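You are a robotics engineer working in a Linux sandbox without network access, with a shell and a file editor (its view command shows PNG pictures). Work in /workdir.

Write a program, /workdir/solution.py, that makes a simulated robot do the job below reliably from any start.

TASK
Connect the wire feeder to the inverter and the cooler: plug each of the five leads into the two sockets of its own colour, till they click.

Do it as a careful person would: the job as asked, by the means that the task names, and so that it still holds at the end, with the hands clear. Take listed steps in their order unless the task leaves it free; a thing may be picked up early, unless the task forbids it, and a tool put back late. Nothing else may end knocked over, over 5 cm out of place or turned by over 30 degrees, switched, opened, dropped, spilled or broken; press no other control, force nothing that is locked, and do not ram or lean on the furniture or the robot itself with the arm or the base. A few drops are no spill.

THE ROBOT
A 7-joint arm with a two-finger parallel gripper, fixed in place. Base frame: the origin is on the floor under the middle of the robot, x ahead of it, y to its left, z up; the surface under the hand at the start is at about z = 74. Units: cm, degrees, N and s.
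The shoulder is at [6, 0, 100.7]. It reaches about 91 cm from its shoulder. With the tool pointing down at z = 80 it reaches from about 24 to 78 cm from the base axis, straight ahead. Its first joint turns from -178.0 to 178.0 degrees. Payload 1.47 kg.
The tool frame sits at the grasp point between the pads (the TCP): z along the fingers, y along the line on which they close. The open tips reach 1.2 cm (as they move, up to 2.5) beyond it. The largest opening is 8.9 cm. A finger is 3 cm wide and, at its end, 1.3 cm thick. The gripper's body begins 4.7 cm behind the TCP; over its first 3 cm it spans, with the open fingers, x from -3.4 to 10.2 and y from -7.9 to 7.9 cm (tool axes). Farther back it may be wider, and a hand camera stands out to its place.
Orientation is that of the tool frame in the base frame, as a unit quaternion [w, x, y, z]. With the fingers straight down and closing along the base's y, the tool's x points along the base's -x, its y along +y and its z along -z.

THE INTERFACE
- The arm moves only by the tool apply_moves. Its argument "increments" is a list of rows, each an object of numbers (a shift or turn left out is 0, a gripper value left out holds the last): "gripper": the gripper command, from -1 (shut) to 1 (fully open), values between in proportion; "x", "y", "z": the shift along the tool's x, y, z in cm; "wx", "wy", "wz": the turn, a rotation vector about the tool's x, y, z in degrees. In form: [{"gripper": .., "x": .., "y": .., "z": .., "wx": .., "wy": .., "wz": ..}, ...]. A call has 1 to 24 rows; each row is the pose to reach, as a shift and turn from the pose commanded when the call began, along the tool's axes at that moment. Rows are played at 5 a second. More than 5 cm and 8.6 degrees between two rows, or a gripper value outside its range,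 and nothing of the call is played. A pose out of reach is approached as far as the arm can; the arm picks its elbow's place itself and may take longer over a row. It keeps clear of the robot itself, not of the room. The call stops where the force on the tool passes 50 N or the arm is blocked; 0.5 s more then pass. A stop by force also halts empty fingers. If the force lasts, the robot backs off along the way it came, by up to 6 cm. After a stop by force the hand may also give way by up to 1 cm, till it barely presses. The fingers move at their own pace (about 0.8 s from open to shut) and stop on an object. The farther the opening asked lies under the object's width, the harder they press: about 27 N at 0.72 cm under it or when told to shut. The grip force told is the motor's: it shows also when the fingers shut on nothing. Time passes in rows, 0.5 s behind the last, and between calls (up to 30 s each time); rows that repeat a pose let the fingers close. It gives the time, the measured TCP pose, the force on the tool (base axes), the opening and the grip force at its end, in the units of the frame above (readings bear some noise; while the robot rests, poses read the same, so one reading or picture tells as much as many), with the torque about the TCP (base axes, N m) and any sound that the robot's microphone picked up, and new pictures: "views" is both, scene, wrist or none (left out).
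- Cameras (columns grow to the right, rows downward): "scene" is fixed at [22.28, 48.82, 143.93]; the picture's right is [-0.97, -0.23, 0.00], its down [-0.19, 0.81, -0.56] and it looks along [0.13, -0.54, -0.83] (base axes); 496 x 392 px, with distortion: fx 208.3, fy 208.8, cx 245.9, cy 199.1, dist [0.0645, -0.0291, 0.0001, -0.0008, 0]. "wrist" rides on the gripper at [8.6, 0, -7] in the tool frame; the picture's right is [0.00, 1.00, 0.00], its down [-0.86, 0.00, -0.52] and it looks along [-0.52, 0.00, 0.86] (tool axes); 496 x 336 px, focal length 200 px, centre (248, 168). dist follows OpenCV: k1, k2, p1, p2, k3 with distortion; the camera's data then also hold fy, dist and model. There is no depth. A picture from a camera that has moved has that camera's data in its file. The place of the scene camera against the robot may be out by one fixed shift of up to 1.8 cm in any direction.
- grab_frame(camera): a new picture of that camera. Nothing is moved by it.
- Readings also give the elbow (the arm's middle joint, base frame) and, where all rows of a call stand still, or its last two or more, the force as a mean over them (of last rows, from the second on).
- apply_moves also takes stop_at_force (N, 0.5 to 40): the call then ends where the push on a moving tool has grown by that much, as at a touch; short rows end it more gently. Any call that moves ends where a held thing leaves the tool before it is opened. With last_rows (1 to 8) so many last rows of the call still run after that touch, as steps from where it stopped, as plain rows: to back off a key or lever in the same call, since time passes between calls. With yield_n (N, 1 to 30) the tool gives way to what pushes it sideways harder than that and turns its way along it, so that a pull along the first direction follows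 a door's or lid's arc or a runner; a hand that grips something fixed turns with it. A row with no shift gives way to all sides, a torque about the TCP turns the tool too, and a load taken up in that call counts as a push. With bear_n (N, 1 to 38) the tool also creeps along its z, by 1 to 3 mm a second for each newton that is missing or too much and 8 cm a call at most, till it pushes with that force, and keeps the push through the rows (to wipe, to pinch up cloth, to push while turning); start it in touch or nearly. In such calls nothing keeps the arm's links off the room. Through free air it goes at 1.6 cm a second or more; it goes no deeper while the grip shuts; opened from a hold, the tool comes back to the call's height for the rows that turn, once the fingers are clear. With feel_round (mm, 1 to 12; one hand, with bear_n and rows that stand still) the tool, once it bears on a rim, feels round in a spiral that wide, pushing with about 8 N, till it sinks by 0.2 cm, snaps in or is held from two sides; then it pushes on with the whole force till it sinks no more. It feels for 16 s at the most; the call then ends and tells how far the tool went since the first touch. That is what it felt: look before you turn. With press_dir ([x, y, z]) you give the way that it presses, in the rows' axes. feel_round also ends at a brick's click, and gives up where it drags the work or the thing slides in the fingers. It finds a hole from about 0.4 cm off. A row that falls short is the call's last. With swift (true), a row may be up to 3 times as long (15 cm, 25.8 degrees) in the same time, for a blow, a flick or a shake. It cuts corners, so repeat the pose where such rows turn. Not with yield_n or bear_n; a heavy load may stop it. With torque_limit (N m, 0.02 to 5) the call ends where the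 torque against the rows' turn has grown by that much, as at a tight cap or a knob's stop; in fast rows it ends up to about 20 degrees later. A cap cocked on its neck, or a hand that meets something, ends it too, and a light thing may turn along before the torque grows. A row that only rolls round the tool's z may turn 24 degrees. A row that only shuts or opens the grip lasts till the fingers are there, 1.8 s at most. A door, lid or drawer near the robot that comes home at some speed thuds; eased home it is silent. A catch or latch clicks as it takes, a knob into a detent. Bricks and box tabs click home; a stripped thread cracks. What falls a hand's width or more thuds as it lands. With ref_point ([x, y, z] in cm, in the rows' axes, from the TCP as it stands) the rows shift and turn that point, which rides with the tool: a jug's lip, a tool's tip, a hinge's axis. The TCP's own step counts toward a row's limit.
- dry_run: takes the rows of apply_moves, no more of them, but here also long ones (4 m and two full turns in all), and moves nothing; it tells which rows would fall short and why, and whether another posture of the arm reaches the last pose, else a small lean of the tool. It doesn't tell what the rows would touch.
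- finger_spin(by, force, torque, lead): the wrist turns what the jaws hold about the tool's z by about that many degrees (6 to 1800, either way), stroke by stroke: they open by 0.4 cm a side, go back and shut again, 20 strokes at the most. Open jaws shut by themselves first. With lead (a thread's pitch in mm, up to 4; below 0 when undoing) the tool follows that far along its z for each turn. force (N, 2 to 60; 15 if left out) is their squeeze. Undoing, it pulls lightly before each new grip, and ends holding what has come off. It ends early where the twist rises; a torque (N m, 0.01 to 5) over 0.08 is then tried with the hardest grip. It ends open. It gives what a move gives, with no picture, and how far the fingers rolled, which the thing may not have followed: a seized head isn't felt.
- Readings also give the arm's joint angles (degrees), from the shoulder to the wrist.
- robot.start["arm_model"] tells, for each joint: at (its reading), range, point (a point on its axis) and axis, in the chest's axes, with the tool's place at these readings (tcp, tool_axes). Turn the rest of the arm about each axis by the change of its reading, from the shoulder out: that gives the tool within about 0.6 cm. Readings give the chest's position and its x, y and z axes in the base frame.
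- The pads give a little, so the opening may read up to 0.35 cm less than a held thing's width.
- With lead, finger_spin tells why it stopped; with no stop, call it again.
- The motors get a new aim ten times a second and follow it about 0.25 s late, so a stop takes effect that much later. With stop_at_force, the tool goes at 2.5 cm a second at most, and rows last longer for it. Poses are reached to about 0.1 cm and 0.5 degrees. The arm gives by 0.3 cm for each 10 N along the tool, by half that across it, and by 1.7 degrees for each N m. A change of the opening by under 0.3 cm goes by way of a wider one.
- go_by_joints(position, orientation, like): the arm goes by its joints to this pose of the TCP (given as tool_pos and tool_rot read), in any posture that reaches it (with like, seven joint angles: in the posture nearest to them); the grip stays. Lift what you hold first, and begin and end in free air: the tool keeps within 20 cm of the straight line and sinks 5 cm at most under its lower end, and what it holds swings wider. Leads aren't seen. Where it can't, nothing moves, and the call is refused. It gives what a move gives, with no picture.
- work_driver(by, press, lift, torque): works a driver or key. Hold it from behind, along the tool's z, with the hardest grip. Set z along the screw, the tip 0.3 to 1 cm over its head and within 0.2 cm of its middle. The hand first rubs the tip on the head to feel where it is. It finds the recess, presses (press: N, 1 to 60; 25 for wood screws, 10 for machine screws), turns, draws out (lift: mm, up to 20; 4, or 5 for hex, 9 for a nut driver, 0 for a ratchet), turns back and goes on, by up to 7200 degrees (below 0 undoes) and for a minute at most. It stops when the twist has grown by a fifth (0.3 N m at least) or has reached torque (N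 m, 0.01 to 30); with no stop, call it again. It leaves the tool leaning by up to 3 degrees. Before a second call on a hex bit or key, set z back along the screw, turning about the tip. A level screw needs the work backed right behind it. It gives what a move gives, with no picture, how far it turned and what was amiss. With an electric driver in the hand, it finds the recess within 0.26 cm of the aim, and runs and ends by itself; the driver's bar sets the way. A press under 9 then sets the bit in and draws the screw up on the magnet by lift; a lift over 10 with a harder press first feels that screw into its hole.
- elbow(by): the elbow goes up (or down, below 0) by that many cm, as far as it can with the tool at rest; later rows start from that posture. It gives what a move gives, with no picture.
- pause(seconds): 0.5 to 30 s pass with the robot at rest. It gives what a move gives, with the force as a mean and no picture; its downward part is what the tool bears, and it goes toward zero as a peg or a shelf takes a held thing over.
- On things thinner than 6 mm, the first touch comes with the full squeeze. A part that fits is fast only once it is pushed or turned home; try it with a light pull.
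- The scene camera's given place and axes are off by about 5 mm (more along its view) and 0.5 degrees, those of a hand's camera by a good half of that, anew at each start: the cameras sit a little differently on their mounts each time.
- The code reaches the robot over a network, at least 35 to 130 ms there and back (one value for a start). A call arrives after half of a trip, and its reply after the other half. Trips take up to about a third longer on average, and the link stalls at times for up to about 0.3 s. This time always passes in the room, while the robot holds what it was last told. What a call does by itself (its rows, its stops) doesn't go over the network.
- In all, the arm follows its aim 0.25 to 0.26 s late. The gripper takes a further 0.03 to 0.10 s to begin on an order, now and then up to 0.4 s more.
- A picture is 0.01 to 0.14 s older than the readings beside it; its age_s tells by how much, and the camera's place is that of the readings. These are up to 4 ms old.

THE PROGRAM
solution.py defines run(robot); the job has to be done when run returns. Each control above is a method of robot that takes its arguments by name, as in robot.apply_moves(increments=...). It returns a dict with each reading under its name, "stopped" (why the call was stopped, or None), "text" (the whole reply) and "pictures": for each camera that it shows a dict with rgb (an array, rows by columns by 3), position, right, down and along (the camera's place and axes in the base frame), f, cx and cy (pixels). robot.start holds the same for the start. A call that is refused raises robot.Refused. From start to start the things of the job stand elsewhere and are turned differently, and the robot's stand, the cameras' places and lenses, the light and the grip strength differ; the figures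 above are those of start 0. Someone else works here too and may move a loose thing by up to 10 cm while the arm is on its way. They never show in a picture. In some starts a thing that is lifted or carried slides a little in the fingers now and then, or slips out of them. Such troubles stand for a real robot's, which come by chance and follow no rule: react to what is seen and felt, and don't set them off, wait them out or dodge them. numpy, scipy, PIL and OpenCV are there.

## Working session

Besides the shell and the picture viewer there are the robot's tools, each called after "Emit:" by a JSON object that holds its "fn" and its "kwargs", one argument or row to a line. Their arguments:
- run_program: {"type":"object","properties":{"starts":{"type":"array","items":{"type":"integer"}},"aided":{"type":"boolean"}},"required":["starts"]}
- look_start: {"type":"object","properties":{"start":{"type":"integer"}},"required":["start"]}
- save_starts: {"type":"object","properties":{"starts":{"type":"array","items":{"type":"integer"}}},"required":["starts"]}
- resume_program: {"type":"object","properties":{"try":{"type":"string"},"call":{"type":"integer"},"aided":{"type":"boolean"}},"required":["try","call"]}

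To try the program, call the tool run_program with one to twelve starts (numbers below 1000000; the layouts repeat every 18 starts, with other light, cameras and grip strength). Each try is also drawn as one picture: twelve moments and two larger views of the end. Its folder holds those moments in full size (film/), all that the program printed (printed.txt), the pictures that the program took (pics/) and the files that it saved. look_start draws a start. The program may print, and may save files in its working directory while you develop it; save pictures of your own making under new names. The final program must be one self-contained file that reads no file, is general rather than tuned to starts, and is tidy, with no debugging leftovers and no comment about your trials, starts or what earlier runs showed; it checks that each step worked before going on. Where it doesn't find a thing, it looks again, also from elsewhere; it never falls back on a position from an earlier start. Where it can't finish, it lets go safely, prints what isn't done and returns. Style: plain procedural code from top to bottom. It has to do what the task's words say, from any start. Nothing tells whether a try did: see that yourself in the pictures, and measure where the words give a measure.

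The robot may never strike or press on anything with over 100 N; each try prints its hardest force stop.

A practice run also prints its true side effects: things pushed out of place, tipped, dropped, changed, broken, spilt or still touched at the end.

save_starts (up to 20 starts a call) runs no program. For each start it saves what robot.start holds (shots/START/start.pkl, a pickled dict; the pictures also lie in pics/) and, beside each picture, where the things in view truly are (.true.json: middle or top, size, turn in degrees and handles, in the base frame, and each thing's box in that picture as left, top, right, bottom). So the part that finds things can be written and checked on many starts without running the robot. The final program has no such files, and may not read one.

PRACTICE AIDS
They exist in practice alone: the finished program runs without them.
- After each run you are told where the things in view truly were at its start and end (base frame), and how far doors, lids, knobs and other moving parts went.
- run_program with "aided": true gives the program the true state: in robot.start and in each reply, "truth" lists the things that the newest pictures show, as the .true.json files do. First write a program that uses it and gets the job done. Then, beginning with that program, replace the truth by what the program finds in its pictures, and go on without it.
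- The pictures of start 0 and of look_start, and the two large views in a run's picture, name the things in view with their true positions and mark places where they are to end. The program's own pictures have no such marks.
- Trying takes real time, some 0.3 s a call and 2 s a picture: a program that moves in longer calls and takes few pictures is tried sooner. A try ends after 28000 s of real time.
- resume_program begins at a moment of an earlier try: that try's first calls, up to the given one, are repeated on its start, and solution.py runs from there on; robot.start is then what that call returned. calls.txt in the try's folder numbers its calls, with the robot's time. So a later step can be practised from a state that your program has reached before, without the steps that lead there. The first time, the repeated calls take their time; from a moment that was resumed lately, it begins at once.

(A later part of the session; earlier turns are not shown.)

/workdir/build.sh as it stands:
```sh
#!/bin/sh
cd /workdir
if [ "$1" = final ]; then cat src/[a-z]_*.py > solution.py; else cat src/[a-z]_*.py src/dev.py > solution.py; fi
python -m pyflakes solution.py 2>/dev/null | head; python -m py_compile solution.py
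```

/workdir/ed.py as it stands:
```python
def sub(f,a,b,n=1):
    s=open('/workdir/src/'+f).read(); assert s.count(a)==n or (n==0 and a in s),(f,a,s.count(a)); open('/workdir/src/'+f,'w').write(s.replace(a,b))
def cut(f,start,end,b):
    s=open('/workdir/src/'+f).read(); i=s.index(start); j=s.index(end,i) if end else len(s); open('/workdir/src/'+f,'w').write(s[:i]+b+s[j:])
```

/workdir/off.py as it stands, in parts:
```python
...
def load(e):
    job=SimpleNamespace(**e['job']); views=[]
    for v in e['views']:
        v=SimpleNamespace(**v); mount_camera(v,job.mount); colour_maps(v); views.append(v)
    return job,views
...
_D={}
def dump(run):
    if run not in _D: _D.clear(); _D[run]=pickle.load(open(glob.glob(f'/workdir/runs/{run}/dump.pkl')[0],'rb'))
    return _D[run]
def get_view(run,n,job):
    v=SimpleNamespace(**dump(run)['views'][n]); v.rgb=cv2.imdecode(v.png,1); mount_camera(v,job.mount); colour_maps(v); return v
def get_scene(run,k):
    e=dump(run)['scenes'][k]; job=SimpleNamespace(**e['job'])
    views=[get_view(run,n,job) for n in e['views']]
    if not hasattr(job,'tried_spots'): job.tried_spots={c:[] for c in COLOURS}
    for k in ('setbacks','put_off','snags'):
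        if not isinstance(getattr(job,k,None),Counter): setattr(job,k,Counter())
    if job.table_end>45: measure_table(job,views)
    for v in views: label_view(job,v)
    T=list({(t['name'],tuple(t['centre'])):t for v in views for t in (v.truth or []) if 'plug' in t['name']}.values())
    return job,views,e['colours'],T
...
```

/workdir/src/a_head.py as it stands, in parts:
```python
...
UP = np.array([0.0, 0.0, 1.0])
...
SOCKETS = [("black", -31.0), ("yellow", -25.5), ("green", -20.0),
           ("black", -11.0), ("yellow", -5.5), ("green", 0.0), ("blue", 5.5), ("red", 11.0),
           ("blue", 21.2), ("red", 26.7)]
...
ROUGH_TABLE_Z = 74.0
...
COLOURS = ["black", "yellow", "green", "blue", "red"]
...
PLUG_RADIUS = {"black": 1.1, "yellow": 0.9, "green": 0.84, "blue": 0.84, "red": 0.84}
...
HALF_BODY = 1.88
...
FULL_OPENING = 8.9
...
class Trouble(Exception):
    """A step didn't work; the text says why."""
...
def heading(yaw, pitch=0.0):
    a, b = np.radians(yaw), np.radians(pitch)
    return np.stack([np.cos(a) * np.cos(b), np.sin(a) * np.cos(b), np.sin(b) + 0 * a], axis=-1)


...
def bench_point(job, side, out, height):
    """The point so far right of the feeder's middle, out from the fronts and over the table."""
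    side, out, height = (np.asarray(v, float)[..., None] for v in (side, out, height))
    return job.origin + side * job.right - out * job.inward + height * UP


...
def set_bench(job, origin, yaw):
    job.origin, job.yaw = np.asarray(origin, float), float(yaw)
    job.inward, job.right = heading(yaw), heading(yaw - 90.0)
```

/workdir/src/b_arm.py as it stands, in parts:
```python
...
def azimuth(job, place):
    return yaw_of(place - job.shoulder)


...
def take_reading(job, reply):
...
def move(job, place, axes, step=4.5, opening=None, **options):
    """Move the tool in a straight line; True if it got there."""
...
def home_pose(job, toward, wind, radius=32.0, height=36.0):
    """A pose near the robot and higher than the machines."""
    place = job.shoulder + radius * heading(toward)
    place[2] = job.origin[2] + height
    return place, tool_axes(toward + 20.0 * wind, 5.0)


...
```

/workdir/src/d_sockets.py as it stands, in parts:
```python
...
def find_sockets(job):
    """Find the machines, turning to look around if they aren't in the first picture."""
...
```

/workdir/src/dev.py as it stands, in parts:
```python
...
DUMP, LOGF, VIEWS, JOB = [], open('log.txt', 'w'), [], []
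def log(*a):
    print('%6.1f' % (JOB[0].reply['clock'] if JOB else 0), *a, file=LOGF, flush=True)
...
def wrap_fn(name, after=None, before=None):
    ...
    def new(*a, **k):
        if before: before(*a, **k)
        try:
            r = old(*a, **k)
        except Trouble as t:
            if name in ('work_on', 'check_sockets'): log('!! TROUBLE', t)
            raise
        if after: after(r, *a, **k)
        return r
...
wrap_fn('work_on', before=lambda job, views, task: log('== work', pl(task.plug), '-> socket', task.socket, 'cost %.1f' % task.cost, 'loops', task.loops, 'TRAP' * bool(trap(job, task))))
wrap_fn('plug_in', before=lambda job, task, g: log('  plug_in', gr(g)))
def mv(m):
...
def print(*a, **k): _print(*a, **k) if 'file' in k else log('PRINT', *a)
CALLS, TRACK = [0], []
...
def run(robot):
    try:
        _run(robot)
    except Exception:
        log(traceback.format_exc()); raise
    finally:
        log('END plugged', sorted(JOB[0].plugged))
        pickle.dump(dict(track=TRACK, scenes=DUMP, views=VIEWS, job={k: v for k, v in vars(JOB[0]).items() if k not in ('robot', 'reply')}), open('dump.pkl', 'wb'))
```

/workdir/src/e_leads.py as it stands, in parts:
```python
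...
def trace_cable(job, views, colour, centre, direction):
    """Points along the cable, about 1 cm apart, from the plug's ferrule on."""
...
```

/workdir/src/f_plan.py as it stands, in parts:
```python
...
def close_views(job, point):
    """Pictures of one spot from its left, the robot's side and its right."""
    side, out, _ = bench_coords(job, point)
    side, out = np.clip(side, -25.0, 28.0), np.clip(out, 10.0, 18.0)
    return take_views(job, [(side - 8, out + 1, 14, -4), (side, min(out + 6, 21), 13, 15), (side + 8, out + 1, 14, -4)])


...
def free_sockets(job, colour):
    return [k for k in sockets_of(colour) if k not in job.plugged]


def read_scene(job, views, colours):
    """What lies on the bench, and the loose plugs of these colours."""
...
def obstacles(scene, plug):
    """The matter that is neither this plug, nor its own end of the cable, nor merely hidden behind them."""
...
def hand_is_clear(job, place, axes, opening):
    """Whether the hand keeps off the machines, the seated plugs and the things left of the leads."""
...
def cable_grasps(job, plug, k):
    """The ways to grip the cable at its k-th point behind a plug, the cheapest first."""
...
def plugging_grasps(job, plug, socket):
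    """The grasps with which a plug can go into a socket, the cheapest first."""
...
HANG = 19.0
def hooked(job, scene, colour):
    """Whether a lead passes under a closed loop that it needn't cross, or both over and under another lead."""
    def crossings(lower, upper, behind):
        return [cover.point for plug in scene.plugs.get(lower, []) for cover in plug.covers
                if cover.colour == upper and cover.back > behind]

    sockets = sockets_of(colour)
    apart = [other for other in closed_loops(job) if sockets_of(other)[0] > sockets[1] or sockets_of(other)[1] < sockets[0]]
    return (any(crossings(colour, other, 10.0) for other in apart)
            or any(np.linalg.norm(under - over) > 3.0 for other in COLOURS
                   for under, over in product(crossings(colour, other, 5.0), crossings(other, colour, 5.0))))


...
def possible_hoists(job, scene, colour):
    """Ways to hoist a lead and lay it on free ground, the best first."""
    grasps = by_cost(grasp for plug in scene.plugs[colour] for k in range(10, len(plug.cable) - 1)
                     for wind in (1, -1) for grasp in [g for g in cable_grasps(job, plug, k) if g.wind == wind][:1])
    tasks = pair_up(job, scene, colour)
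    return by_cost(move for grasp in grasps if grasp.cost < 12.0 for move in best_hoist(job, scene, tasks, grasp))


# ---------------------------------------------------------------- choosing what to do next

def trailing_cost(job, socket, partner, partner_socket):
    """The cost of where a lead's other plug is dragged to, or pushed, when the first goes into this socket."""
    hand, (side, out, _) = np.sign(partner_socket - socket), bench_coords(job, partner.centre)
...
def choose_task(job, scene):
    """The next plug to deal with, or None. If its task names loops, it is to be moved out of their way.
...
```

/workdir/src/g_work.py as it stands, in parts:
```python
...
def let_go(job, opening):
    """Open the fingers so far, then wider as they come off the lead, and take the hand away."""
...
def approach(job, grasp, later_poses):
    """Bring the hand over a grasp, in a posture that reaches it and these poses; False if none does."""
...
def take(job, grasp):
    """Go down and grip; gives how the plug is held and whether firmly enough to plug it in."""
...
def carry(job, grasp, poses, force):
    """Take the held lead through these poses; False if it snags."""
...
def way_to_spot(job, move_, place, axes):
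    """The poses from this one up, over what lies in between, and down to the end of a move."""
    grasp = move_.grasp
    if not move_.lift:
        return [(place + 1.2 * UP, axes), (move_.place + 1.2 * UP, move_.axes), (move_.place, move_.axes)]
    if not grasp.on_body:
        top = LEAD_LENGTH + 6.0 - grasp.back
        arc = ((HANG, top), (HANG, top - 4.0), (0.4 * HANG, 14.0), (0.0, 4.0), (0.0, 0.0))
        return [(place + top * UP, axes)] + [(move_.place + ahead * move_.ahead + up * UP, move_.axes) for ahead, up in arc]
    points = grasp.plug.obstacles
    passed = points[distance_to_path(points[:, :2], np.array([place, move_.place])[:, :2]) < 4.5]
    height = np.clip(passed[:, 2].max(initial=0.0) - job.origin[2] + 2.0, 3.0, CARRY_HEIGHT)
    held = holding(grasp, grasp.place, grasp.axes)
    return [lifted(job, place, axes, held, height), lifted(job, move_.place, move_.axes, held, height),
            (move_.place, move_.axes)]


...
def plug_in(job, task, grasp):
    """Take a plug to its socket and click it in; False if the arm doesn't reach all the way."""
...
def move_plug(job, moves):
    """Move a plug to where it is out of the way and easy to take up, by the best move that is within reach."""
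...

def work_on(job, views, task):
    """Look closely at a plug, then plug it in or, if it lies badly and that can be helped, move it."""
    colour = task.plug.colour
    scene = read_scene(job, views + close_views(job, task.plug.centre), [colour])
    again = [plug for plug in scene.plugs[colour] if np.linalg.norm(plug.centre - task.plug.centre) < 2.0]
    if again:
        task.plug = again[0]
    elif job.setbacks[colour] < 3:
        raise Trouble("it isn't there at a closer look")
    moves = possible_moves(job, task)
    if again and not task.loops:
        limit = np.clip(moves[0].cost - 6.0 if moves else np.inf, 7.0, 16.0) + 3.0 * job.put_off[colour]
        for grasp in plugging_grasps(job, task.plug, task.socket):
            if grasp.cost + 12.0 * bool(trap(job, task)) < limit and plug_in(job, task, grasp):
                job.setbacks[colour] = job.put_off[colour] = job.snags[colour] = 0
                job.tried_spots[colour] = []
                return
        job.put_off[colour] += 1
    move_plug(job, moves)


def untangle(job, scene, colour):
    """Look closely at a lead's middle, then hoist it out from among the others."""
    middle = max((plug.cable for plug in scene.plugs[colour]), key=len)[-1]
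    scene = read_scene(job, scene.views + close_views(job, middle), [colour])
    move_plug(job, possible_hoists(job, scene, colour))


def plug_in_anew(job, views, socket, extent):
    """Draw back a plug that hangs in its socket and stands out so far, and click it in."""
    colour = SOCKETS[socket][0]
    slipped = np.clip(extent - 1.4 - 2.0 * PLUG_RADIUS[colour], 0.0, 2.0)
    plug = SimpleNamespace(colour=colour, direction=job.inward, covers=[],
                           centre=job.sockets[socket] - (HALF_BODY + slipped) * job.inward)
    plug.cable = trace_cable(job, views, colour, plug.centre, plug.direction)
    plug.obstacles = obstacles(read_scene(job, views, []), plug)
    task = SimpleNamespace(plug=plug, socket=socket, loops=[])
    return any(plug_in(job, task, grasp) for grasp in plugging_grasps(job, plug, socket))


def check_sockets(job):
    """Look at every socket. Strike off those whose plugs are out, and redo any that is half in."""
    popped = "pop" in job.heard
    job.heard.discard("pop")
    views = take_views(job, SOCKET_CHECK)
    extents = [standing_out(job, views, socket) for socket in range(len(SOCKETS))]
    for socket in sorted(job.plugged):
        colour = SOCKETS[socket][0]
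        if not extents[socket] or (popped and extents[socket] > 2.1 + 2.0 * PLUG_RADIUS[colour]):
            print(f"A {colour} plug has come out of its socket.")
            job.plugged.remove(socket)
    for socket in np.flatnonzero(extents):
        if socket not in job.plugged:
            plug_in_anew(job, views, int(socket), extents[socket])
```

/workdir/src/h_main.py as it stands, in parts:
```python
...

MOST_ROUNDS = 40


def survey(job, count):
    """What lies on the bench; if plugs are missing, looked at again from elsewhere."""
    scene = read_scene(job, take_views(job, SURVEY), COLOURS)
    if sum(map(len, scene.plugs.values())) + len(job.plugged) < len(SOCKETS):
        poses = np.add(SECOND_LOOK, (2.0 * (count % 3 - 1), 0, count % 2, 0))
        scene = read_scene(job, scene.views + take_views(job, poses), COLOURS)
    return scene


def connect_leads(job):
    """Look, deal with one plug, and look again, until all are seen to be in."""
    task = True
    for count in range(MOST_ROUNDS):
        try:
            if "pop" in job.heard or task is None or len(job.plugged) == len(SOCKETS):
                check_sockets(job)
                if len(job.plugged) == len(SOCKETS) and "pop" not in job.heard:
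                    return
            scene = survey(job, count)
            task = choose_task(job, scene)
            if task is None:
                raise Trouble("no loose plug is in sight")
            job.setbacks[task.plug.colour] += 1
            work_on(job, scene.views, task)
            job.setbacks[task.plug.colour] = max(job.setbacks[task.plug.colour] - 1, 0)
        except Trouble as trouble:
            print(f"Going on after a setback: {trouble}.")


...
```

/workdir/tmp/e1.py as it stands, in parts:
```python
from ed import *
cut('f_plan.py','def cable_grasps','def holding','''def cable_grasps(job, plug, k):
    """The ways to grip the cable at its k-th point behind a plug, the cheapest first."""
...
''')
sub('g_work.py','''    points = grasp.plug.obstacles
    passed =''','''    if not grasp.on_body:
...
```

View /workdir/tmp/b.png

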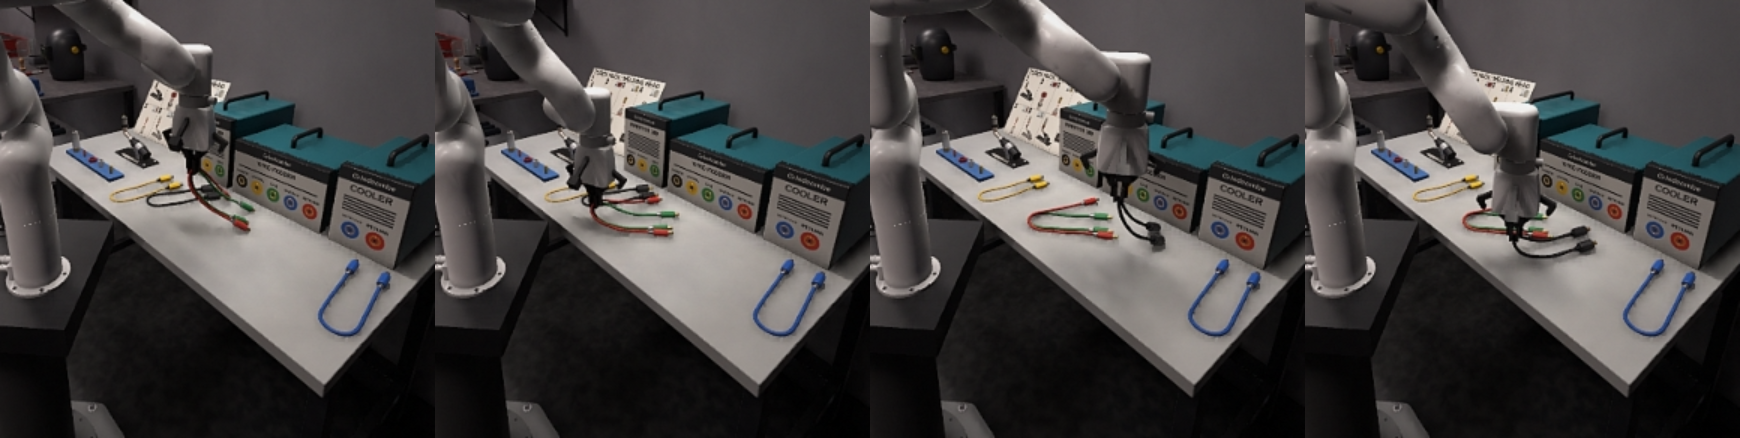

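```bash
cd /workdir && mkdir -p tmp && cat > tmp/e3.py <<'E'
from ed import *
sub('g_work.py','''        arc = ((HANG, top), (HANG, top - 4.0), (0.4 * HANG, 14.0), (0.0, 4.0), (0.0, 0.0))
''','''        arc = ((HANG, top), (HANG, top - 2.5), (0.6 * HANG, top - 6.0), (0.25 * HANG, 14.0), (0.0, 5.0), (0.0, 0.0))
''')
sub('f_plan.py','''

# ---------------------------------------------------------------- choosing what to do next
''','''

def tangled_lead(job, scene):
    """The colour of a lead with both plugs loose that is hooked or won't come along, and can be hoisted; or None."""
    for colour, plugs in scene.plugs.items():
        if (plugs and len(free_sockets(job, colour)) == 2 and job.hoists[colour] < 3
                and (job.snags[colour] or job.put_off[colour] >= 3 or hooked(job, scene, colour))
                and possible_hoists(job, scene, colour)):
            return colour
    return None


# ---------------------------------------------------------------- choosing what to do next
''')
sub('f_plan.py','crossings(colour, other, 10.0) for other in apart','crossings(colour, other, 6.5) for other in apart')
cut('g_work.py','def untangle','def check_sockets','''def untangle(job, scene, colour):
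    """Look closely at a lead's middle, then hoist it out from among the others."""
    job.hoists[colour] += 1
    middle = max((plug.cable for plug in scene.plugs[colour]), key=len)[-1]
    scene = read_scene(job, scene.views + close_views(job, middle), [colour])
    move_plug(job, possible_hoists(job, scene, colour))
    start_afresh(job, colour)


def plug_at_socket(job, views, socket, slipped=0.0):
    """The plug that is in a socket, or has slipped so far out of it."""
    plug = SimpleNamespace(colour=SOCKETS[socket][0], direction=job.inward, covers=[],
                           centre=job.sockets[socket] - (HALF_BODY + slipped) * job.inward)
    plug.cable = trace_cable(job, views, plug.colour, plug.centre, plug.direction)
    plug.obstacles = obstacles(read_scene(job, views, []), plug)
    return plug


def draw_into_view(job, views, socket):
    """Follow the lead from this socket and swing it aside, to draw its other plug from wherever it hides."""
    plug = plug_at_socket(job, views, socket)
    grasps = [grasp for k in range(10, len(plug.cable) - 1) for grasp in cable_grasps(job, plug, k)]
    for grasp in sorted(grasps, key=lambda grasp: grasp.cost - 0.5 * grasp.back)[:3]:
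        side = SOCKETS[socket][1] - np.copysign(0.6 * grasp.back, heading(grasp.backward) @ job.right)
        place = bench_point(job, np.clip(side, -33.0, job.table_end - 5.0), 12.0, 6.0)
        poses = [(grasp.place + 6.0 * UP, grasp.axes), (place + 4.0 * UP, grasp.axes), (place, grasp.axes)]
        if hand_is_clear(job, place, grasp.axes, grasp.opening) and approach(job, grasp, poses):
            take(job, grasp)
            carry(job, grasp, poses, force=5.5)
            return let_go(job, grasp.width + 2.2)
    raise Trouble(f"the loose {plug.colour} plug isn't in sight")


def plug_in_anew(job, views, socket, extent):
    """Draw back a plug that hangs in its socket and stands out so far, and click it in."""
    plug = plug_at_socket(job, views, socket, np.clip(extent - 1.4 - 2.0 * PLUG_RADIUS[SOCKETS[socket][0]], 0.0, 2.0))
    task = SimpleNamespace(plug=plug, socket=socket, loops=[])
    return any(plug_in(job, task, grasp) for grasp in plugging_grasps(job, plug, socket))


''')
sub('g_work.py','''                job.setbacks[colour] = job.put_off[colour] = job.snags[colour] = 0
                job.tried_spots[colour] = []
                return
''','''                return start_afresh(job, colour)
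''')
sub('g_work.py','''def work_on(''','''def start_afresh(job, colour):
    """Forget what has gone wrong with a lead so far."""
    job.setbacks[colour] = job.put_off[colour] = job.snags[colour] = 0
    job.tried_spots[colour] = []


def work_on(''')
cut('h_main.py','MOST_ROUNDS','def survey','''MOST_ROUNDS = 55


''')
cut('h_main.py','def connect_leads',None,'''def next_step(job, scene):
    """Free a tangled lead, or else deal with one plug; False if no loose plug is in sight."""
    colour = tangled_lead(job, scene)
    if colour:
        untangle(job, scene, colour)
        return True
    task = choose_task(job, scene)
    if task:
        job.setbacks[task.plug.colour] += 1
        work_on(job, scene.views, task)
        job.setbacks[task.plug.colour] = max(job.setbacks[task.plug.colour] - 1, 0)
    return bool(task)


def connect_leads(job):
    """Look, take one step, and look again, until all the plugs are seen to be in."""
    idle = 0
    for count in range(MOST_ROUNDS):
        try:
            if "pop" in job.heard or idle or len(job.plugged) == len(SOCKETS):
                check_sockets(job)
                if len(job.plugged) == len(SOCKETS) and "pop" not in job.heard:
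                    return
            scene = survey(job, count)
            idle = 0 if next_step(job, scene) else idle + 1
            begun = [socket for socket in sorted(job.plugged) if free_sockets(job, SOCKETS[socket][0])]
            if idle >= 2 and begun:
                draw_into_view(job, scene.views, begun[idle % len(begun)])
        except Trouble as trouble:
            print(f"Going on after a setback: {trouble}.")


def run(robot):
    job = SimpleNamespace(robot=robot, arm=robot.start["arm_model"], chest=np.array(robot.start["chest position"]),
                          mount=np.zeros(6), heard=set(), plugged=set(), table_end=None, failed_grasps=[],
                          setbacks=Counter(), put_off=Counter(), snags=Counter(), hoists=Counter(),
                          tried_spots={colour: [] for colour in COLOURS})
    job.shoulder = job.chest + job.arm["point"][0]
    set_bench(job, ROUGH_TABLE_Z * UP, 0.0)
    take_reading(job, robot.start)
    try:
        find_sockets(job)
        connect_leads(job)
    except (Trouble, robot.Refused) as trouble:
        print(f"Stopping: {trouble}.")
    if job.reply["grip_width"] < FULL_OPENING - 1.0:
        let_go(job, 3.5)
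    move(job, *home_pose(job, azimuth(job, job.place), job.wind))
    missing = [SOCKETS[k][0] for k in range(len(SOCKETS)) if k not in job.plugged]
    print("Not plugged in: " + ", ".join(missing) + "." if missing else "All ten plugs clicked in.")
''')
sub('dev.py',"if name in ('work_on', 'check_sockets')","if name in ('work_on', 'check_sockets', 'untangle', 'draw_into_view')")
sub('dev.py',"wrap_fn('plug_in', before","""wrap_fn('untangle', before=lambda job, scene, c: log('== work', c, 'HOIST'))
wrap_fn('draw_into_view', before=lambda job, views, s: log('== work', SOCKETS[s][0], 'DRAW', s))
wrap_fn('plug_in', before""")
sub('dev.py',"""        pickle.dump(dict(track=TRACK""","""        for k in range(0, len(VIEWS), 100): pickle.dump([v.pop('png') for v in VIEWS[k:k + 100]], open('png%d.pkl' % (k // 100), 'wb'))
        pickle.dump(dict(track=TRACK""")
s=open('off.py').read()
s=s.replace("""'rb'))
    return _D[run]""","""'rb'))
    if 'png' not in _D[run]['views'][0]:
        for k in range(0,len(_D[run]['views']),100):
            for v,p in zip(_D[run]['views'][k:],pickle.load(open(f'/workdir/runs/{run}/png{k//100}.pkl','rb'))): v['png']=p
    return _D[run]""").replace("('setbacks','put_off','snags')","('setbacks','put_off','snags','hoists')")
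open('off.py','w').write(s)
E
PYTHONPATH=. python tmp/e3.py && ./build.sh && mkdir -p tmp/sc && ls cache.py cov.py ph.py && (OMP_NUM_THREADS=1 nohup python cache.py 018_start21 018_start27 018_start32 018_start34 018_start43 018_start61 018_start79 016_start3 016_start4 016_start5 017_start12 017_start13 017_start15 017_start18 017_start29 > tmp/cache.log 2>&1 &) ; ls -la runs/018_start21/
```

```text
cache.py
cov.py
ph.py
total 38592
drwxr-xr-x  2 agent agent     4096 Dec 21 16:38 .
drwxr-xr-x 99 agent agent     4096 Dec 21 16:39 ..
-rw-r--r--  1 agent agent    21501 Jan  1  1970 calls.txt
-rw-r--r--  1 agent agent 38179075 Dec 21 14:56 dump.pkl
-rw-r--r--  1 agent agent  1199012 Jan  1  1970 film.png
-rw-r--r--  1 agent agent    16021 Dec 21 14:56 log.txt
-rw-r--r--  1 agent agent        0 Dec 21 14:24 printed.txt
-rw-r--r--  1 agent agent    82710 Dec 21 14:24 solution.py
```

```bash
cd /workdir && rm -rf src_021 && cp -r src src_021 && tail -c 300 solution.py
```

```text
       for k in range(0, len(VIEWS), 100): pickle.dump([v.pop('png') for v in VIEWS[k:k + 100]], open('png%d.pkl' % (k // 100), 'wb'))
        pickle.dump(dict(track=TRACK, scenes=DUMP, views=VIEWS, job={k: v for k, v in vars(JOB[0]).items() if k not in ('robot', 'reply')}), open('dump.pkl', 'wb'))
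```

Emit:
{"fn": "run_program", "kwargs": {
  "starts": [127,145,163,181,199,217,97,39,45,50,52,53],
  "aided": true
}}

```text
start 127: the program ran to its end; ended at 1498 s after 803 calls; force stops 0; side effects: none; picture: runs/021_start127/film.png
truly, at the start (base frame, cm): yellow control lead middle [35.9, 32.9, 74.4]; yellow plug middle [42.6, 38.6, 74.9], turned -32.0 degrees; yellow plug middle [47.7, 35.4, 74.9], turned -33.0 degrees; black power lead middle [34.5, 18.3, 74.8]; black plug middle [36.2, 30.0, 75.1], turned -24.0 degrees; black plug middle [42.1, 27.9, 75.1], turned -25.0 degrees; red water hose middle [36.5, 14.6, 74.6]; red plug middle [44.5, 22.9, 75.0], turned -57.0 degrees; red plug middle [46.4, 20.8, 74.8], turned -45.0 degrees; green gas hose middle [50.2, 13.0, 74.5]; green plug middle [54.8, 23.9, 74.8], turned -37.0 degrees; green plug middle [58.8, 21.2, 74.8], turned -33.0 degrees; blue water hose middle [57.1, 4.7, 74.5]; blue plug middle [65.6, 13.2, 74.8], turned -60.0 degrees; blue plug middle [68.6, 8.0, 74.8], turned -59.0 degrees
truly, at the end (base frame, cm): yellow control lead middle [38.3, 35.8, 76.8]; yellow plug middle [39.2, 48.2, 79.0], turned -43.0 degrees; yellow plug middle [53.2, 34.2, 79.0], turned -47.0 degrees; black power lead middle [34.8, 37.6, 77.8]; black plug middle [35.3, 52.1, 79.0], turned -43.0 degrees; black plug middle [49.3, 38.1, 79.0], turned -47.0 degrees; red water hose middle [62.6, 9.1, 77.8]; red plug middle [65.0, 22.5, 79.0], turned -43.0 degrees; red plug middle [76.0, 11.4, 79.0], turned -46.0 degrees; green gas hose middle [42.5, 29.9, 78.2]; green plug middle [43.1, 44.4, 79.0], turned -44.0 degrees; green plug middle [57.1, 30.3, 79.0], turned -47.0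 degrees; blue water hose middle [58.8, 13.1, 77.6]; blue plug middle [61.1, 26.4, 79.0], turned -44.0 degrees; blue plug middle [72.1, 15.3, 79.0], turned -46.0 degrees; brass tip holder middle [8.9, 48.5, 76.5], turned -45.0 degrees

start 145: the program ran to its end; ended at 1605 s after 844 calls; force stops 0; side effects: none; picture: runs/021_start145/film.png
truly, at the start (base frame, cm): yellow control lead middle [35.9, 32.9, 74.4]; yellow plug middle [42.6, 38.6, 74.9], turned -32.0 degrees; yellow plug middle [47.7, 35.4, 74.9], turned -33.0 degrees; black power lead middle [34.5, 18.3, 74.8]; black plug middle [36.2, 30.0, 75.1], turned -24.0 degrees; black plug middle [42.1, 27.9, 75.1], turned -25.0 degrees; red water hose middle [36.5, 14.6, 74.6]; red plug middle [44.5, 22.9, 75.0], turned -57.0 degrees; red plug middle [46.4, 20.8, 74.8], turned -45.0 degrees; green gas hose middle [50.2, 13.0, 74.5]; green plug middle [54.8, 24.0, 74.8], turned -37.0 degrees; green plug middle [58.8, 21.3, 74.8], turned -33.0 degrees; blue water hose middle [57.1, 4.7, 74.5]; blue plug middle [65.6, 13.2, 74.8], turned -60.0 degrees; blue plug middle [68.6, 8.0, 74.8], turned -59.0 degrees
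truly, at the end (base frame, cm): yellow control lead middle [38.3, 35.8, 76.8]; yellow plug middle [39.2, 48.2, 79.0], turned -43.0 degrees; yellow plug middle [53.2, 34.2, 79.0], turned -47.0 degrees; black power lead middle [34.9, 37.6, 77.7]; black plug middle [35.3, 52.1, 79.0], turned -42.0 degrees; black plug middle [49.3, 38.1, 79.0], turned -47.0 degrees; red water hose middle [62.7, 9.1, 77.7]; red plug middle [65.0, 22.5, 79.0], turned -43.0 degrees; red plug middle [76.1, 11.4, 79.0], turned -45.0 degrees; green gas hose middle [42.6, 29.8, 78.2]; green plug middle [43.1, 44.4, 79.0], turned -43.0 degrees; green plug middle [57.1, 30.3, 79.0], turned -46.0 degrees; blue water hose middle [58.8, 13.1, 77.2]; blue plug middle [61.1, 26.4, 79.0], turned -43.0 degrees; blue plug middle [72.1, 15.3, 78.9], turned -46.0 degrees; brass tip holder middle [8.9, 48.5, 76.5], turned -45.0 degrees

start 163: the program ran to its end; ended at 1612 s after 904 calls; force stops 0; side effects: none; picture: runs/021_start163/film.png
truly, at the start (base frame, cm): yellow control lead middle [35.9, 32.9, 74.4]; yellow plug middle [42.6, 38.6, 74.9], turned -32.0 degrees; yellow plug middle [47.7, 35.4, 74.9], turned -33.0 degrees; black power lead middle [34.5, 18.3, 74.8]; black plug middle [36.2, 30.0, 75.1], turned -24.0 degrees; black plug middle [42.1, 27.9, 75.1], turned -25.0 degrees; red water hose middle [36.5, 14.6, 74.6]; red plug middle [44.5, 22.9, 75.0], turned -57.0 degrees; red plug middle [46.4, 20.8, 74.8], turned -45.0 degrees; green gas hose middle [50.2, 13.0, 74.5]; green plug middle [54.8, 23.9, 74.8], turned -37.0 degrees; green plug middle [58.8, 21.2, 74.8], turned -33.0 degrees; blue water hose middle [57.1, 4.7, 74.5]; blue plug middle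 [65.6, 13.2, 74.8], turned -60.0 degrees; blue plug middle [68.6, 8.0, 74.8], turned -59.0 degrees
truly, at the end (base frame, cm): yellow control lead middle [38.3, 35.6, 77.3]; yellow plug middle [39.2, 48.2, 79.1], turned -43.0 degrees; yellow plug middle [53.2, 34.2, 79.0], turned -45.0 degrees; black power lead middle [34.8, 37.6, 78.1]; black plug middle [35.3, 52.1, 79.0], turned -42.0 degrees; black plug middle [49.3, 38.1, 79.0], turned -48.0 degrees; red water hose middle [62.7, 9.1, 77.5]; red plug middle [65.0, 22.5, 79.0], turned -44.0 degrees; red plug middle [76.0, 11.4, 78.9], turned -47.0 degrees; green gas hose middle [42.5, 29.9, 77.7]; green plug middle [43.1, 44.3, 79.0], turned -42.0 degrees; green plug middle [57.0, 30.3, 79.0], turned -48.0 degrees; blue water hose middle [58.7, 13.0, 77.8]; blue plug middle [61.1, 26.3, 79.0], turned -43.0 degrees; blue plug middle [72.1, 15.3, 79.0], turned -47.0 degrees; brass tip holder middle [8.9, 48.5, 76.5], turned -45.0 degrees

start 181: the program ran to its end; ended at 1506 s after 801 calls; force stops 0; side effects: none; picture: runs/021_start181/film.png
truly, at the start (base frame, cm): yellow control lead middle [35.9, 32.9, 74.4]; yellow plug middle [42.6, 38.6, 74.9], turned -32.0 degrees; yellow plug middle [47.7, 35.4, 74.9], turned -33.0 degrees; black power lead middle [34.5, 18.3, 74.8]; black plug middle [36.2, 30.0, 75.1], turned -24.0 degrees; black plug middle [42.1, 27.9, 75.1], turned -25.0 degrees; red water hose middle [36.5, 14.6, 74.6]; red plug middle [44.5, 22.9, 75.0], turned -57.0 degrees; red plug middle [46.4, 20.8, 74.8], turned -45.0 degrees; green gas hose middle [50.2, 13.0, 74.5]; green plug middle [54.8, 23.9, 74.8], turned -37.0 degrees; green plug middle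 [58.8, 21.2, 74.8], turned -33.0 degrees; blue water hose middle [57.1, 4.7, 74.5]; blue plug middle [65.6, 13.2, 74.8], turned -60.0 degrees; blue plug middle [68.6, 8.0, 74.8], turned -59.0 degrees; brass tip holder middle [8.9, 48.5, 76.5], turned -45.0 degrees
truly, at the end (base frame, cm): yellow control lead middle [38.4, 35.7, 76.8]; yellow plug middle [39.2, 48.2, 79.0], turned -43.0 degrees; yellow plug middle [53.2, 34.2, 79.0], turned -46.0 degrees; black power lead middle [34.9, 37.6, 77.7]; black plug middle [35.3, 52.1, 79.0], turned -42.0 degrees; black plug middle [49.3, 38.1, 79.0], turned -47.0 degrees; red water hose middle [62.6, 9.2, 77.6]; red plug middle [65.0, 22.5, 79.0], turned -43.0 degrees; red plug middle [76.0, 11.4, 78.9], turned -45.0 degrees; green gas hose middle [42.6, 29.8, 78.2]; green plug middle [43.1, 44.4, 79.0], turned -43.0 degrees; green plug middle [57.1, 30.3, 79.0], turned -46.0 degrees; blue water hose middle [58.8, 13.0, 77.5]; blue plug middle [61.1, 26.4, 79.0], turned -44.0 degrees; blue plug middle [72.2, 15.3, 79.0], turned -46.0 degrees; brass tip holder middle [8.9, 48.5, 76.5], turned -45.0 degrees

start 199: the program ran to its end; ended at 1589 s after 861 calls; force stops 0; side effects: none; picture: runs/021_start199/film.png
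truly, at the start (base frame, cm): yellow control lead middle [35.9, 32.9, 74.4]; yellow plug middle [42.6, 38.6, 74.9], turned -32.0 degrees; yellow plug middle [47.7, 35.4, 74.9], turned -33.0 degrees; black power lead middle [34.5, 18.3, 74.8]; black plug middle [36.2, 30.0, 75.1], turned -24.0 degrees; black plug middle [42.1, 27.9, 75.1], turned -25.0 degrees; red water hose middle [36.5, 14.6, 74.6]; red plug middle [44.5, 22.9, 75.0], turned -57.0 degrees; red plug middle [46.4, 20.8, 74.8], turned -45.0 degrees; green gas hose middle [50.2, 13.0, 74.5]; green plug middle [54.8, 24.0, 74.8], turned -37.0 degrees; green plug middle [58.8, 21.3, 74.8], turned -33.0 degrees; blue water hose middle [57.1, 4.7, 74.5]; blue plug middle [65.6, 13.2, 74.8], turned -60.0 degrees; blue plug middle [68.6, 8.0, 74.8], turned -59.0 degrees
truly, at the end (base frame, cm): yellow control lead middle [38.3, 35.8, 76.8]; yellow plug middle [39.2, 48.3, 79.0], turned -43.0 degrees; yellow plug middle [53.2, 34.2, 79.0], turned -47.0 degrees; black power lead middle [34.8, 37.6, 77.8]; black plug middle [35.3, 52.1, 79.0], turned -43.0 degrees; black plug middle [49.3, 38.1, 79.0], turned -47.0 degrees; red water hose middle [62.5, 9.3, 77.8]; red plug middle [65.0, 22.5, 79.0], turned -45.0 degrees; red plug middle [76.0, 11.4, 78.9], turned -46.0 degrees; green gas hose middle [42.6, 29.8, 78.3]; green plug middle [43.1, 44.4, 79.0], turned -43.0 degrees; green plug middle [57.1, 30.3, 79.0], turned -46.0 degrees; blue water hose middle [58.7, 13.1, 77.6]; blue plug middle [61.1, 26.4, 79.0], turned -44.0 degrees; blue plug middle [72.1, 15.3, 79.0], turned -46.0 degrees; brass tip holder middle [8.9, 48.5, 76.5], turned -45.0 degrees

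start 217: the program ran to its end; ended at 1356 s after 743 calls; force stops 0; side effects: none; picture: runs/021_start217/film.png
truly, at the start (base frame, cm): yellow control lead middle [35.9, 32.9, 74.4]; yellow plug middle [42.6, 38.6, 74.9], turned -32.0 degrees; yellow plug middle [47.7, 35.4, 74.9], turned -33.0 degrees; black power lead middle [34.5, 18.3, 74.8]; black plug middle [36.2, 30.0, 75.1], turned -24.0 degrees; black plug middle [42.1, 27.9, 75.1], turned -25.0 degrees; red water hose middle [36.5, 14.6, 74.6]; red plug middle [44.5, 22.9, 75.0], turned -57.0 degrees; red plug middle [46.4, 20.8, 74.8], turned -45.0 degrees; green gas hose middle [50.2, 13.0, 74.5]; green plug middle [54.8, 23.9, 74.8], turned -37.0 degrees; green plug middle [58.8, 21.2, 74.8], turned -33.0 degrees; blue water hose middle [57.1, 4.7, 74.5]; blue plug middle [65.6, 13.2, 74.8], turned -60.0 degrees; blue plug middle [68.6, 8.0, 74.8], turned -59.0 degrees
truly, at the end (base frame, cm): yellow control lead middle [38.3, 35.8, 76.8]; yellow plug middle [39.2, 48.3, 79.0], turned -43.0 degrees; yellow plug middle [53.2, 34.2, 79.0], turned -46.0 degrees; black power lead middle [34.7, 37.7, 77.7]; black plug middle [35.3, 52.1, 79.0], turned -42.0 degrees; black plug middle [49.3, 38.1, 79.0], turned -48.0 degrees; red water hose middle [62.6, 9.1, 77.6]; red plug middle [65.0, 22.4, 79.0], turned -43.0 degrees; red plug middle [76.0, 11.4, 78.9], turned -46.0 degrees; green gas hose middle [42.6, 29.8, 78.2]; green plug middle [43.1, 44.4, 79.0], turned -43.0 degrees; green plug middle [57.1, 30.3, 79.0], turned -47.0 degrees; blue water hose middle [58.8, 13.0, 77.4]; blue plug middle [61.1, 26.3, 79.0], turned -43.0 degrees; blue plug middle [72.1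, 15.3, 79.0], turned -47.0 degrees; brass tip holder middle [8.9, 48.5, 76.5], turned -45.0 degrees

start 97: the program ran to its end; ended at 2124 s after 1223 calls; force stops 0; side effects: none; picture: runs/021_start97/film.png
truly, at the start (base frame, cm): yellow control lead middle [19.1, 37.5, 74.5]; yellow plug middle [27.0, 46.5, 74.9], turned -56.0 degrees; yellow plug middle [30.4, 41.6, 74.9], turned -56.0 degrees; black power lead middle [30.3, 35.0, 74.6]; black plug middle [40.8, 40.7, 75.1], turned -76.0 degrees; black plug middle [42.3, 34.9, 75.1], turned -76.0 degrees; red water hose middle [45.3, 18.2, 74.7]; red plug middle [51.0, 28.9, 74.8], turned -43.0 degrees; red plug middle [55.7, 24.1, 74.9], turned -45.0 degrees; green gas hose middle [46.9, 14.2, 74.7]; green plug middle [58.6, 16.2, 74.9], turned -95.0 degrees; green plug middle [58.5, 11.0, 74.8], turned -92.0 degrees; blue water hose middle [67.5, -2.4, 74.5]; blue plug middle [72.1, 8.7, 74.8], turned -37.0 degrees; blue plug middle [76.9, 5.1, 74.8], turned -37.0 degrees
truly, at the end (base frame, cm): yellow control lead middle [38.5, 33.8, 77.9]; yellow plug middle [39.1, 48.3, 79.0], turned -44.0 degrees; yellow plug middle [53.2, 34.2, 78.9], turned -46.0 degrees; black power lead middle [34.8, 37.6, 77.7]; black plug middle [35.3, 52.1, 79.0], turned -42.0 degrees; black plug middle [49.3, 38.1, 79.0], turned -47.0 degrees; red water hose middle [62.7, 9.2, 78.2]; red plug middle [65.0, 22.5, 79.0], turned -45.0 degrees; red plug middle [76.0, 11.5, 79.0], turned -43.0 degrees; green gas hose middle [42.5, 30.1, 78.8]; green plug middle [57.1, 30.4, 79.0], turned 132.0 degrees; green plug middle [43.1, 44.4, 79.0], turned 137.0 degrees; blue water hose middle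 [58.7, 13.0, 77.8]; blue plug middle [61.1, 26.3, 79.0], turned -43.0 degrees; blue plug middle [72.1, 15.3, 79.0], turned -47.0 degrees

start 39: the program ran to its end; ended at 1341 s after 740 calls; force stops 0; side effects: none; picture: runs/021_start39/film.png
truly, at the start (base frame, cm): yellow control lead middle [42.1, 10.9, 74.5]; yellow plug middle [53.6, 14.5, 74.9], turned -87.0 degrees; yellow plug middle [53.9, 8.5, 74.9], turned -87.0 degrees; black power lead middle [45.1, 2.0, 74.6]; black plug middle [57.0, 1.9, 75.1], turned -105.0 degrees; black plug middle [55.5, -3.9, 75.1], turned -105.0 degrees; red water hose middle [42.9, -13.7, 74.5]; red plug middle [54.8, -12.2, 74.8], turned -97.0 degrees; red plug middle [54.1, -18.2, 74.8], turned -97.0 degrees; green gas hose middle [40.4, -34.8, 74.8]; green plug middle [48.1, -25.6, 74.8], turned -53.0 degrees; green plug middle [50.9, -29.5, 74.9], turned -50.0 degrees; blue water hose middle [45.0, -34.3, 75.3]; blue plug middle [54.1, -41.6, 75.0], turned -141.0 degrees; blue plug middle [52.4, -43.2, 74.9], turned -128.0 degrees
truly, at the end (base frame, cm): yellow control lead middle [56.2, 1.5, 78.4]; yellow plug middle [66.8, 11.5, 79.0], turned -90.0 degrees; yellow plug middle [66.8, -8.5, 79.0], turned -91.0 degrees; black power lead middle [56.3, 6.9, 77.7]; black plug middle [66.8, 16.9, 79.0], turned -88.0 degrees; black plug middle [66.8, -2.9, 79.0], turned -92.0 degrees; red water hose middle [55.8, -32.8, 77.6]; red plug middle [66.8, -25.0, 79.0], turned -90.0 degrees; red plug middle [66.8, -40.7, 79.0], turned -92.0 degrees; green gas hose middle [56.2, -4.1, 78.1]; green plug middle [66.8, 5.8, 79.0], turned -87.0 degrees; green plug middle [66.8, -14.0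, 79.0], turned -91.0 degrees; blue water hose middle [55.7, -27.4, 77.9]; blue plug middle [66.8, -19.6, 79.0], turned -88.0 degrees; blue plug middle [66.8, -35.2, 79.0], turned -92.0 degrees

start 45: the program ran to its end; ended at 2459 s after 1338 calls; force stops 0; side effects: none; picture: runs/021_start45/film.png
truly, at the start (base frame, cm): yellow control lead middle [32.8, 6.4, 74.5]; yellow plug middle [45.1, 5.9, 74.9], turned -105.0 degrees; yellow plug middle [42.6, -0.2, 75.0], turned -109.0 degrees; black power lead middle [42.2, 2.3, 75.5]; black plug middle [54.0, 0.8, 75.2], turned -111.0 degrees; black plug middle [52.3, -3.9, 75.4], turned -106.0 degrees; red water hose middle [42.3, -16.0, 74.5]; red plug middle [52.9, -10.8, 74.8], turned -79.0 degrees; red plug middle [54.4, -16.6, 74.8], turned -79.0 degrees; green gas hose middle [36.1, -25.0, 74.7]; green plug middle [46.3, -30.1, 74.9], turned 72.0 degrees; green plug middle [44.2, -32.5, 75.1], turned 38.0 degrees; blue water hose middle [36.1, -44.0, 74.5]; blue plug middle [47.0, -39.1, 74.8], turned -80.0 degrees; blue plug middle [48.0, -45.0, 74.8], turned -80.0 degrees
truly, at the end (base frame, cm): yellow control lead middle [46.3, 1.4, 77.5]; yellow plug middle [56.8, 11.4, 79.0], turned -89.0 degrees; yellow plug middle [56.8, -8.5, 79.0], turned -90.0 degrees; black power lead middle [46.2, 7.0, 78.0]; black plug middle [56.8, 16.9, 79.0], turned -88.0 degrees; black plug middle [56.8, -2.9, 79.0], turned -93.0 degrees; red water hose middle [45.8, -32.8, 77.5]; red plug middle [56.8, -25.0, 79.0], turned -90.0 degrees; red plug middle [56.8, -40.7, 79.0], turned -91.0 degrees; green gas hose middle [46.1, -4.0, 78.7]; green plug middle [56.8, -13.9, 79.0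], turned 88.0 degrees; green plug middle [56.8, 5.9, 79.0], turned 92.0 degrees; blue water hose middle [45.7, -27.4, 77.8]; blue plug middle [56.8, -19.6, 79.0], turned -88.0 degrees; blue plug middle [56.8, -35.2, 79.0], turned -92.0 degrees; brass tip holder middle [35.6, 33.0, 76.5], turned -90.0 degrees

start 50: the program ran to its end; ended at 1462 s after 797 calls; force stops 0; side effects: none; picture: runs/021_start50/film.png
truly, at the start (base frame, cm): yellow control lead middle [33.5, 30.3, 74.5]; yellow plug middle [36.5, 41.8, 74.9], turned -28.0 degrees; yellow plug middle [41.8, 39.0, 74.9], turned -28.0 degrees; black power lead middle [37.8, 16.1, 75.0]; black plug middle [37.7, 27.6, 75.1], turned -15.0 degrees; black plug middle [41.7, 27.4, 75.2], turned -6.0 degrees; red water hose middle [42.3, 12.7, 74.5]; red plug middle [51.6, 20.1, 74.8], turned -65.0 degrees; red plug middle [53.4, 16.3, 74.8], turned -57.0 degrees; green gas hose middle [46.0, 4.9, 74.5]; green plug middle [55.9, 11.7, 74.8], turned -70.0 degrees; green plug middle [58.0, 6.0, 74.8], turned -70.0 degrees; blue water hose middle [64.4, -7.6, 74.5]; blue plug middle [68.1, 3.8, 74.8], turned -32.0 degrees; blue plug middle [73.2, 0.6, 74.8], turned -32.0 degrees
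truly, at the end (base frame, cm): yellow control lead middle [42.2, 30.4, 77.2]; yellow plug middle [42.7, 44.7, 78.9], turned -43.0 degrees; yellow plug middle [56.7, 30.7, 79.0], turned -47.0 degrees; black power lead middle [38.3, 34.1, 77.7]; black plug middle [38.8, 48.6, 79.0], turned -43.0 degrees; black plug middle [52.8, 34.6, 79.0], turned -48.0 degrees; red water hose middle [66.2, 5.5, 77.9]; red plug middle [68.5, 18.9, 79.0], turned -43.0 degrees; red plug middle [79.5, 7.9, 79.0], turned -47.0 degrees; green gas hose middle [46.1, 26.3, 78.4]; green plug middle [46.6, 40.9, 79.0], turned -44.0 degrees; green plug middle [60.7, 26.8, 79.0], turned -46.0 degrees; blue water hose middle [62.3, 9.5, 77.5]; blue plug middle [64.6, 22.8, 79.0], turned -43.0 degrees; blue plug middle [75.6, 11.8, 79.0], turned -47.0 degrees

start 52: the program ran to its end; ended at 1581 s after 833 calls; force stops 0; side effects: none; picture: runs/021_start52/film.png
truly, at the start (base frame, cm): yellow control lead middle [37.8, 18.9, 74.5]; yellow plug middle [48.2, 25.0, 74.9], turned -74.0 degrees; yellow plug middle [49.9, 19.2, 74.9], turned -74.0 degrees; black power lead middle [30.0, 0.4, 74.9]; black plug middle [38.2, 7.8, 75.4], turned 142.0 degrees; black plug middle [40.3, 4.9, 75.2], turned 104.0 degrees; red water hose middle [34.7, -9.3, 74.5]; red plug middle [46.4, -8.4, 74.8], turned -101.0 degrees; red plug middle [45.9, -13.7, 74.8], turned -97.0 degrees; green gas hose middle [42.2, -19.2, 74.5]; green plug middle [53.4, -23.3, 74.8], turned -125.0 degrees; green plug middle [50.0, -28.3, 74.8], turned -125.0 degrees; blue water hose middle [38.2, -42.9, 74.4]; blue plug middle [47.2, -34.9, 74.8], turned -63.0 degrees; blue plug middle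 [49.9, -40.2, 74.8], turned -63.0 degrees
truly, at the end (base frame, cm): yellow control lead middle [46.3, 6.4, 77.7]; yellow plug middle [56.8, 16.4, 79.0], turned -89.0 degrees; yellow plug middle [56.8, -3.5, 79.0], turned -90.0 degrees; black power lead middle [46.2, 11.8, 78.9]; black plug middle [56.8, 2.0, 79.0], turned 89.0 degrees; black plug middle [56.8, 21.9, 79.0], turned 92.0 degrees; red water hose middle [45.8, -27.9, 77.5]; red plug middle [56.8, -20.0, 79.0], turned -90.0 degrees; red plug middle [56.8, -35.7, 79.0], turned -91.0 degrees; green gas hose middle [46.2, 1.0, 78.0]; green plug middle [56.8, 10.9, 79.0], turned -88.0 degrees; green plug middle [56.8, -8.9, 79.0], turned -92.0 degrees; blue water hose middle [45.7, -22.4, 77.9]; blue plug middle [56.8, -14.6, 79.0], turned -88.0 degrees; blue plug middle [56.8, -30.2, 79.0], turned -92.0 degrees; brass tip holder middle [35.6, 38.0, 76.5], turned -90.0 degrees

start 53: the program ran to its end; ended at 1342 s after 789 calls; force stops 0; side effects: none; picture: runs/021_start53/film.png
truly, at the start (base frame, cm): yellow control lead middle [33.2, 26.4, 74.5]; yellow plug middle [44.8, 23.2, 74.9], turned -120.0 degrees; yellow plug middle [41.8, 18.0, 74.9], turned -119.0 degrees; black power lead middle [32.1, 6.5, 74.9]; black plug middle [41.6, 12.2, 75.4], turned 130.0 degrees; black plug middle [43.3, 8.7, 75.2], turned 93.0 degrees; red water hose middle [37.2, -2.5, 74.5]; red plug middle [49.3, -2.3, 74.8], turned -104.0 degrees; red plug middle [47.8, -8.0, 74.8], turned -102.0 degrees; green gas hose middle [41.0, -15.8, 74.5]; green plug middle [53.0, -16.0, 74.8], turned -105.0 degrees; green plug middle [51.5, -21.8, 74.8], turned -105.0 degrees; blue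 water hose middle [29.8, -37.1, 74.5]; blue plug middle [39.7, -30.3, 74.8], turned -70.0 degrees; blue plug middle [41.7, -36.0, 74.8], turned -70.0 degrees
truly, at the end (base frame, cm): yellow control lead middle [46.2, 6.4, 78.4]; yellow plug middle [56.8, 16.4, 79.0], turned -88.0 degrees; yellow plug middle [56.8, -3.4, 79.0], turned -91.0 degrees; black power lead middle [46.2, 11.9, 78.3]; black plug middle [56.8, 2.1, 79.0], turned 88.0 degrees; black plug middle [56.8, 21.9, 79.0], turned 92.0 degrees; red water hose middle [45.7, -27.6, 77.5]; red plug middle [56.7, -20.1, 79.0], turned -88.0 degrees; red plug middle [56.8, -35.6, 79.0], turned -92.0 degrees; green gas hose middle [46.2, 1.0, 78.6]; green plug middle [56.8, 10.9, 79.0], turned -88.0 degrees; green plug middle [56.8, -9.0, 79.0], turned -91.0 degrees; blue water hose middle [45.8, -22.4, 77.7]; blue plug middle [56.8, -14.5, 79.0], turned -90.0 degrees; blue plug middle [56.8, -30.2, 79.0], turned -91.0 degrees; brass tip holder middle [35.6, 38.0, 76.5], turned -90.0 degrees
```

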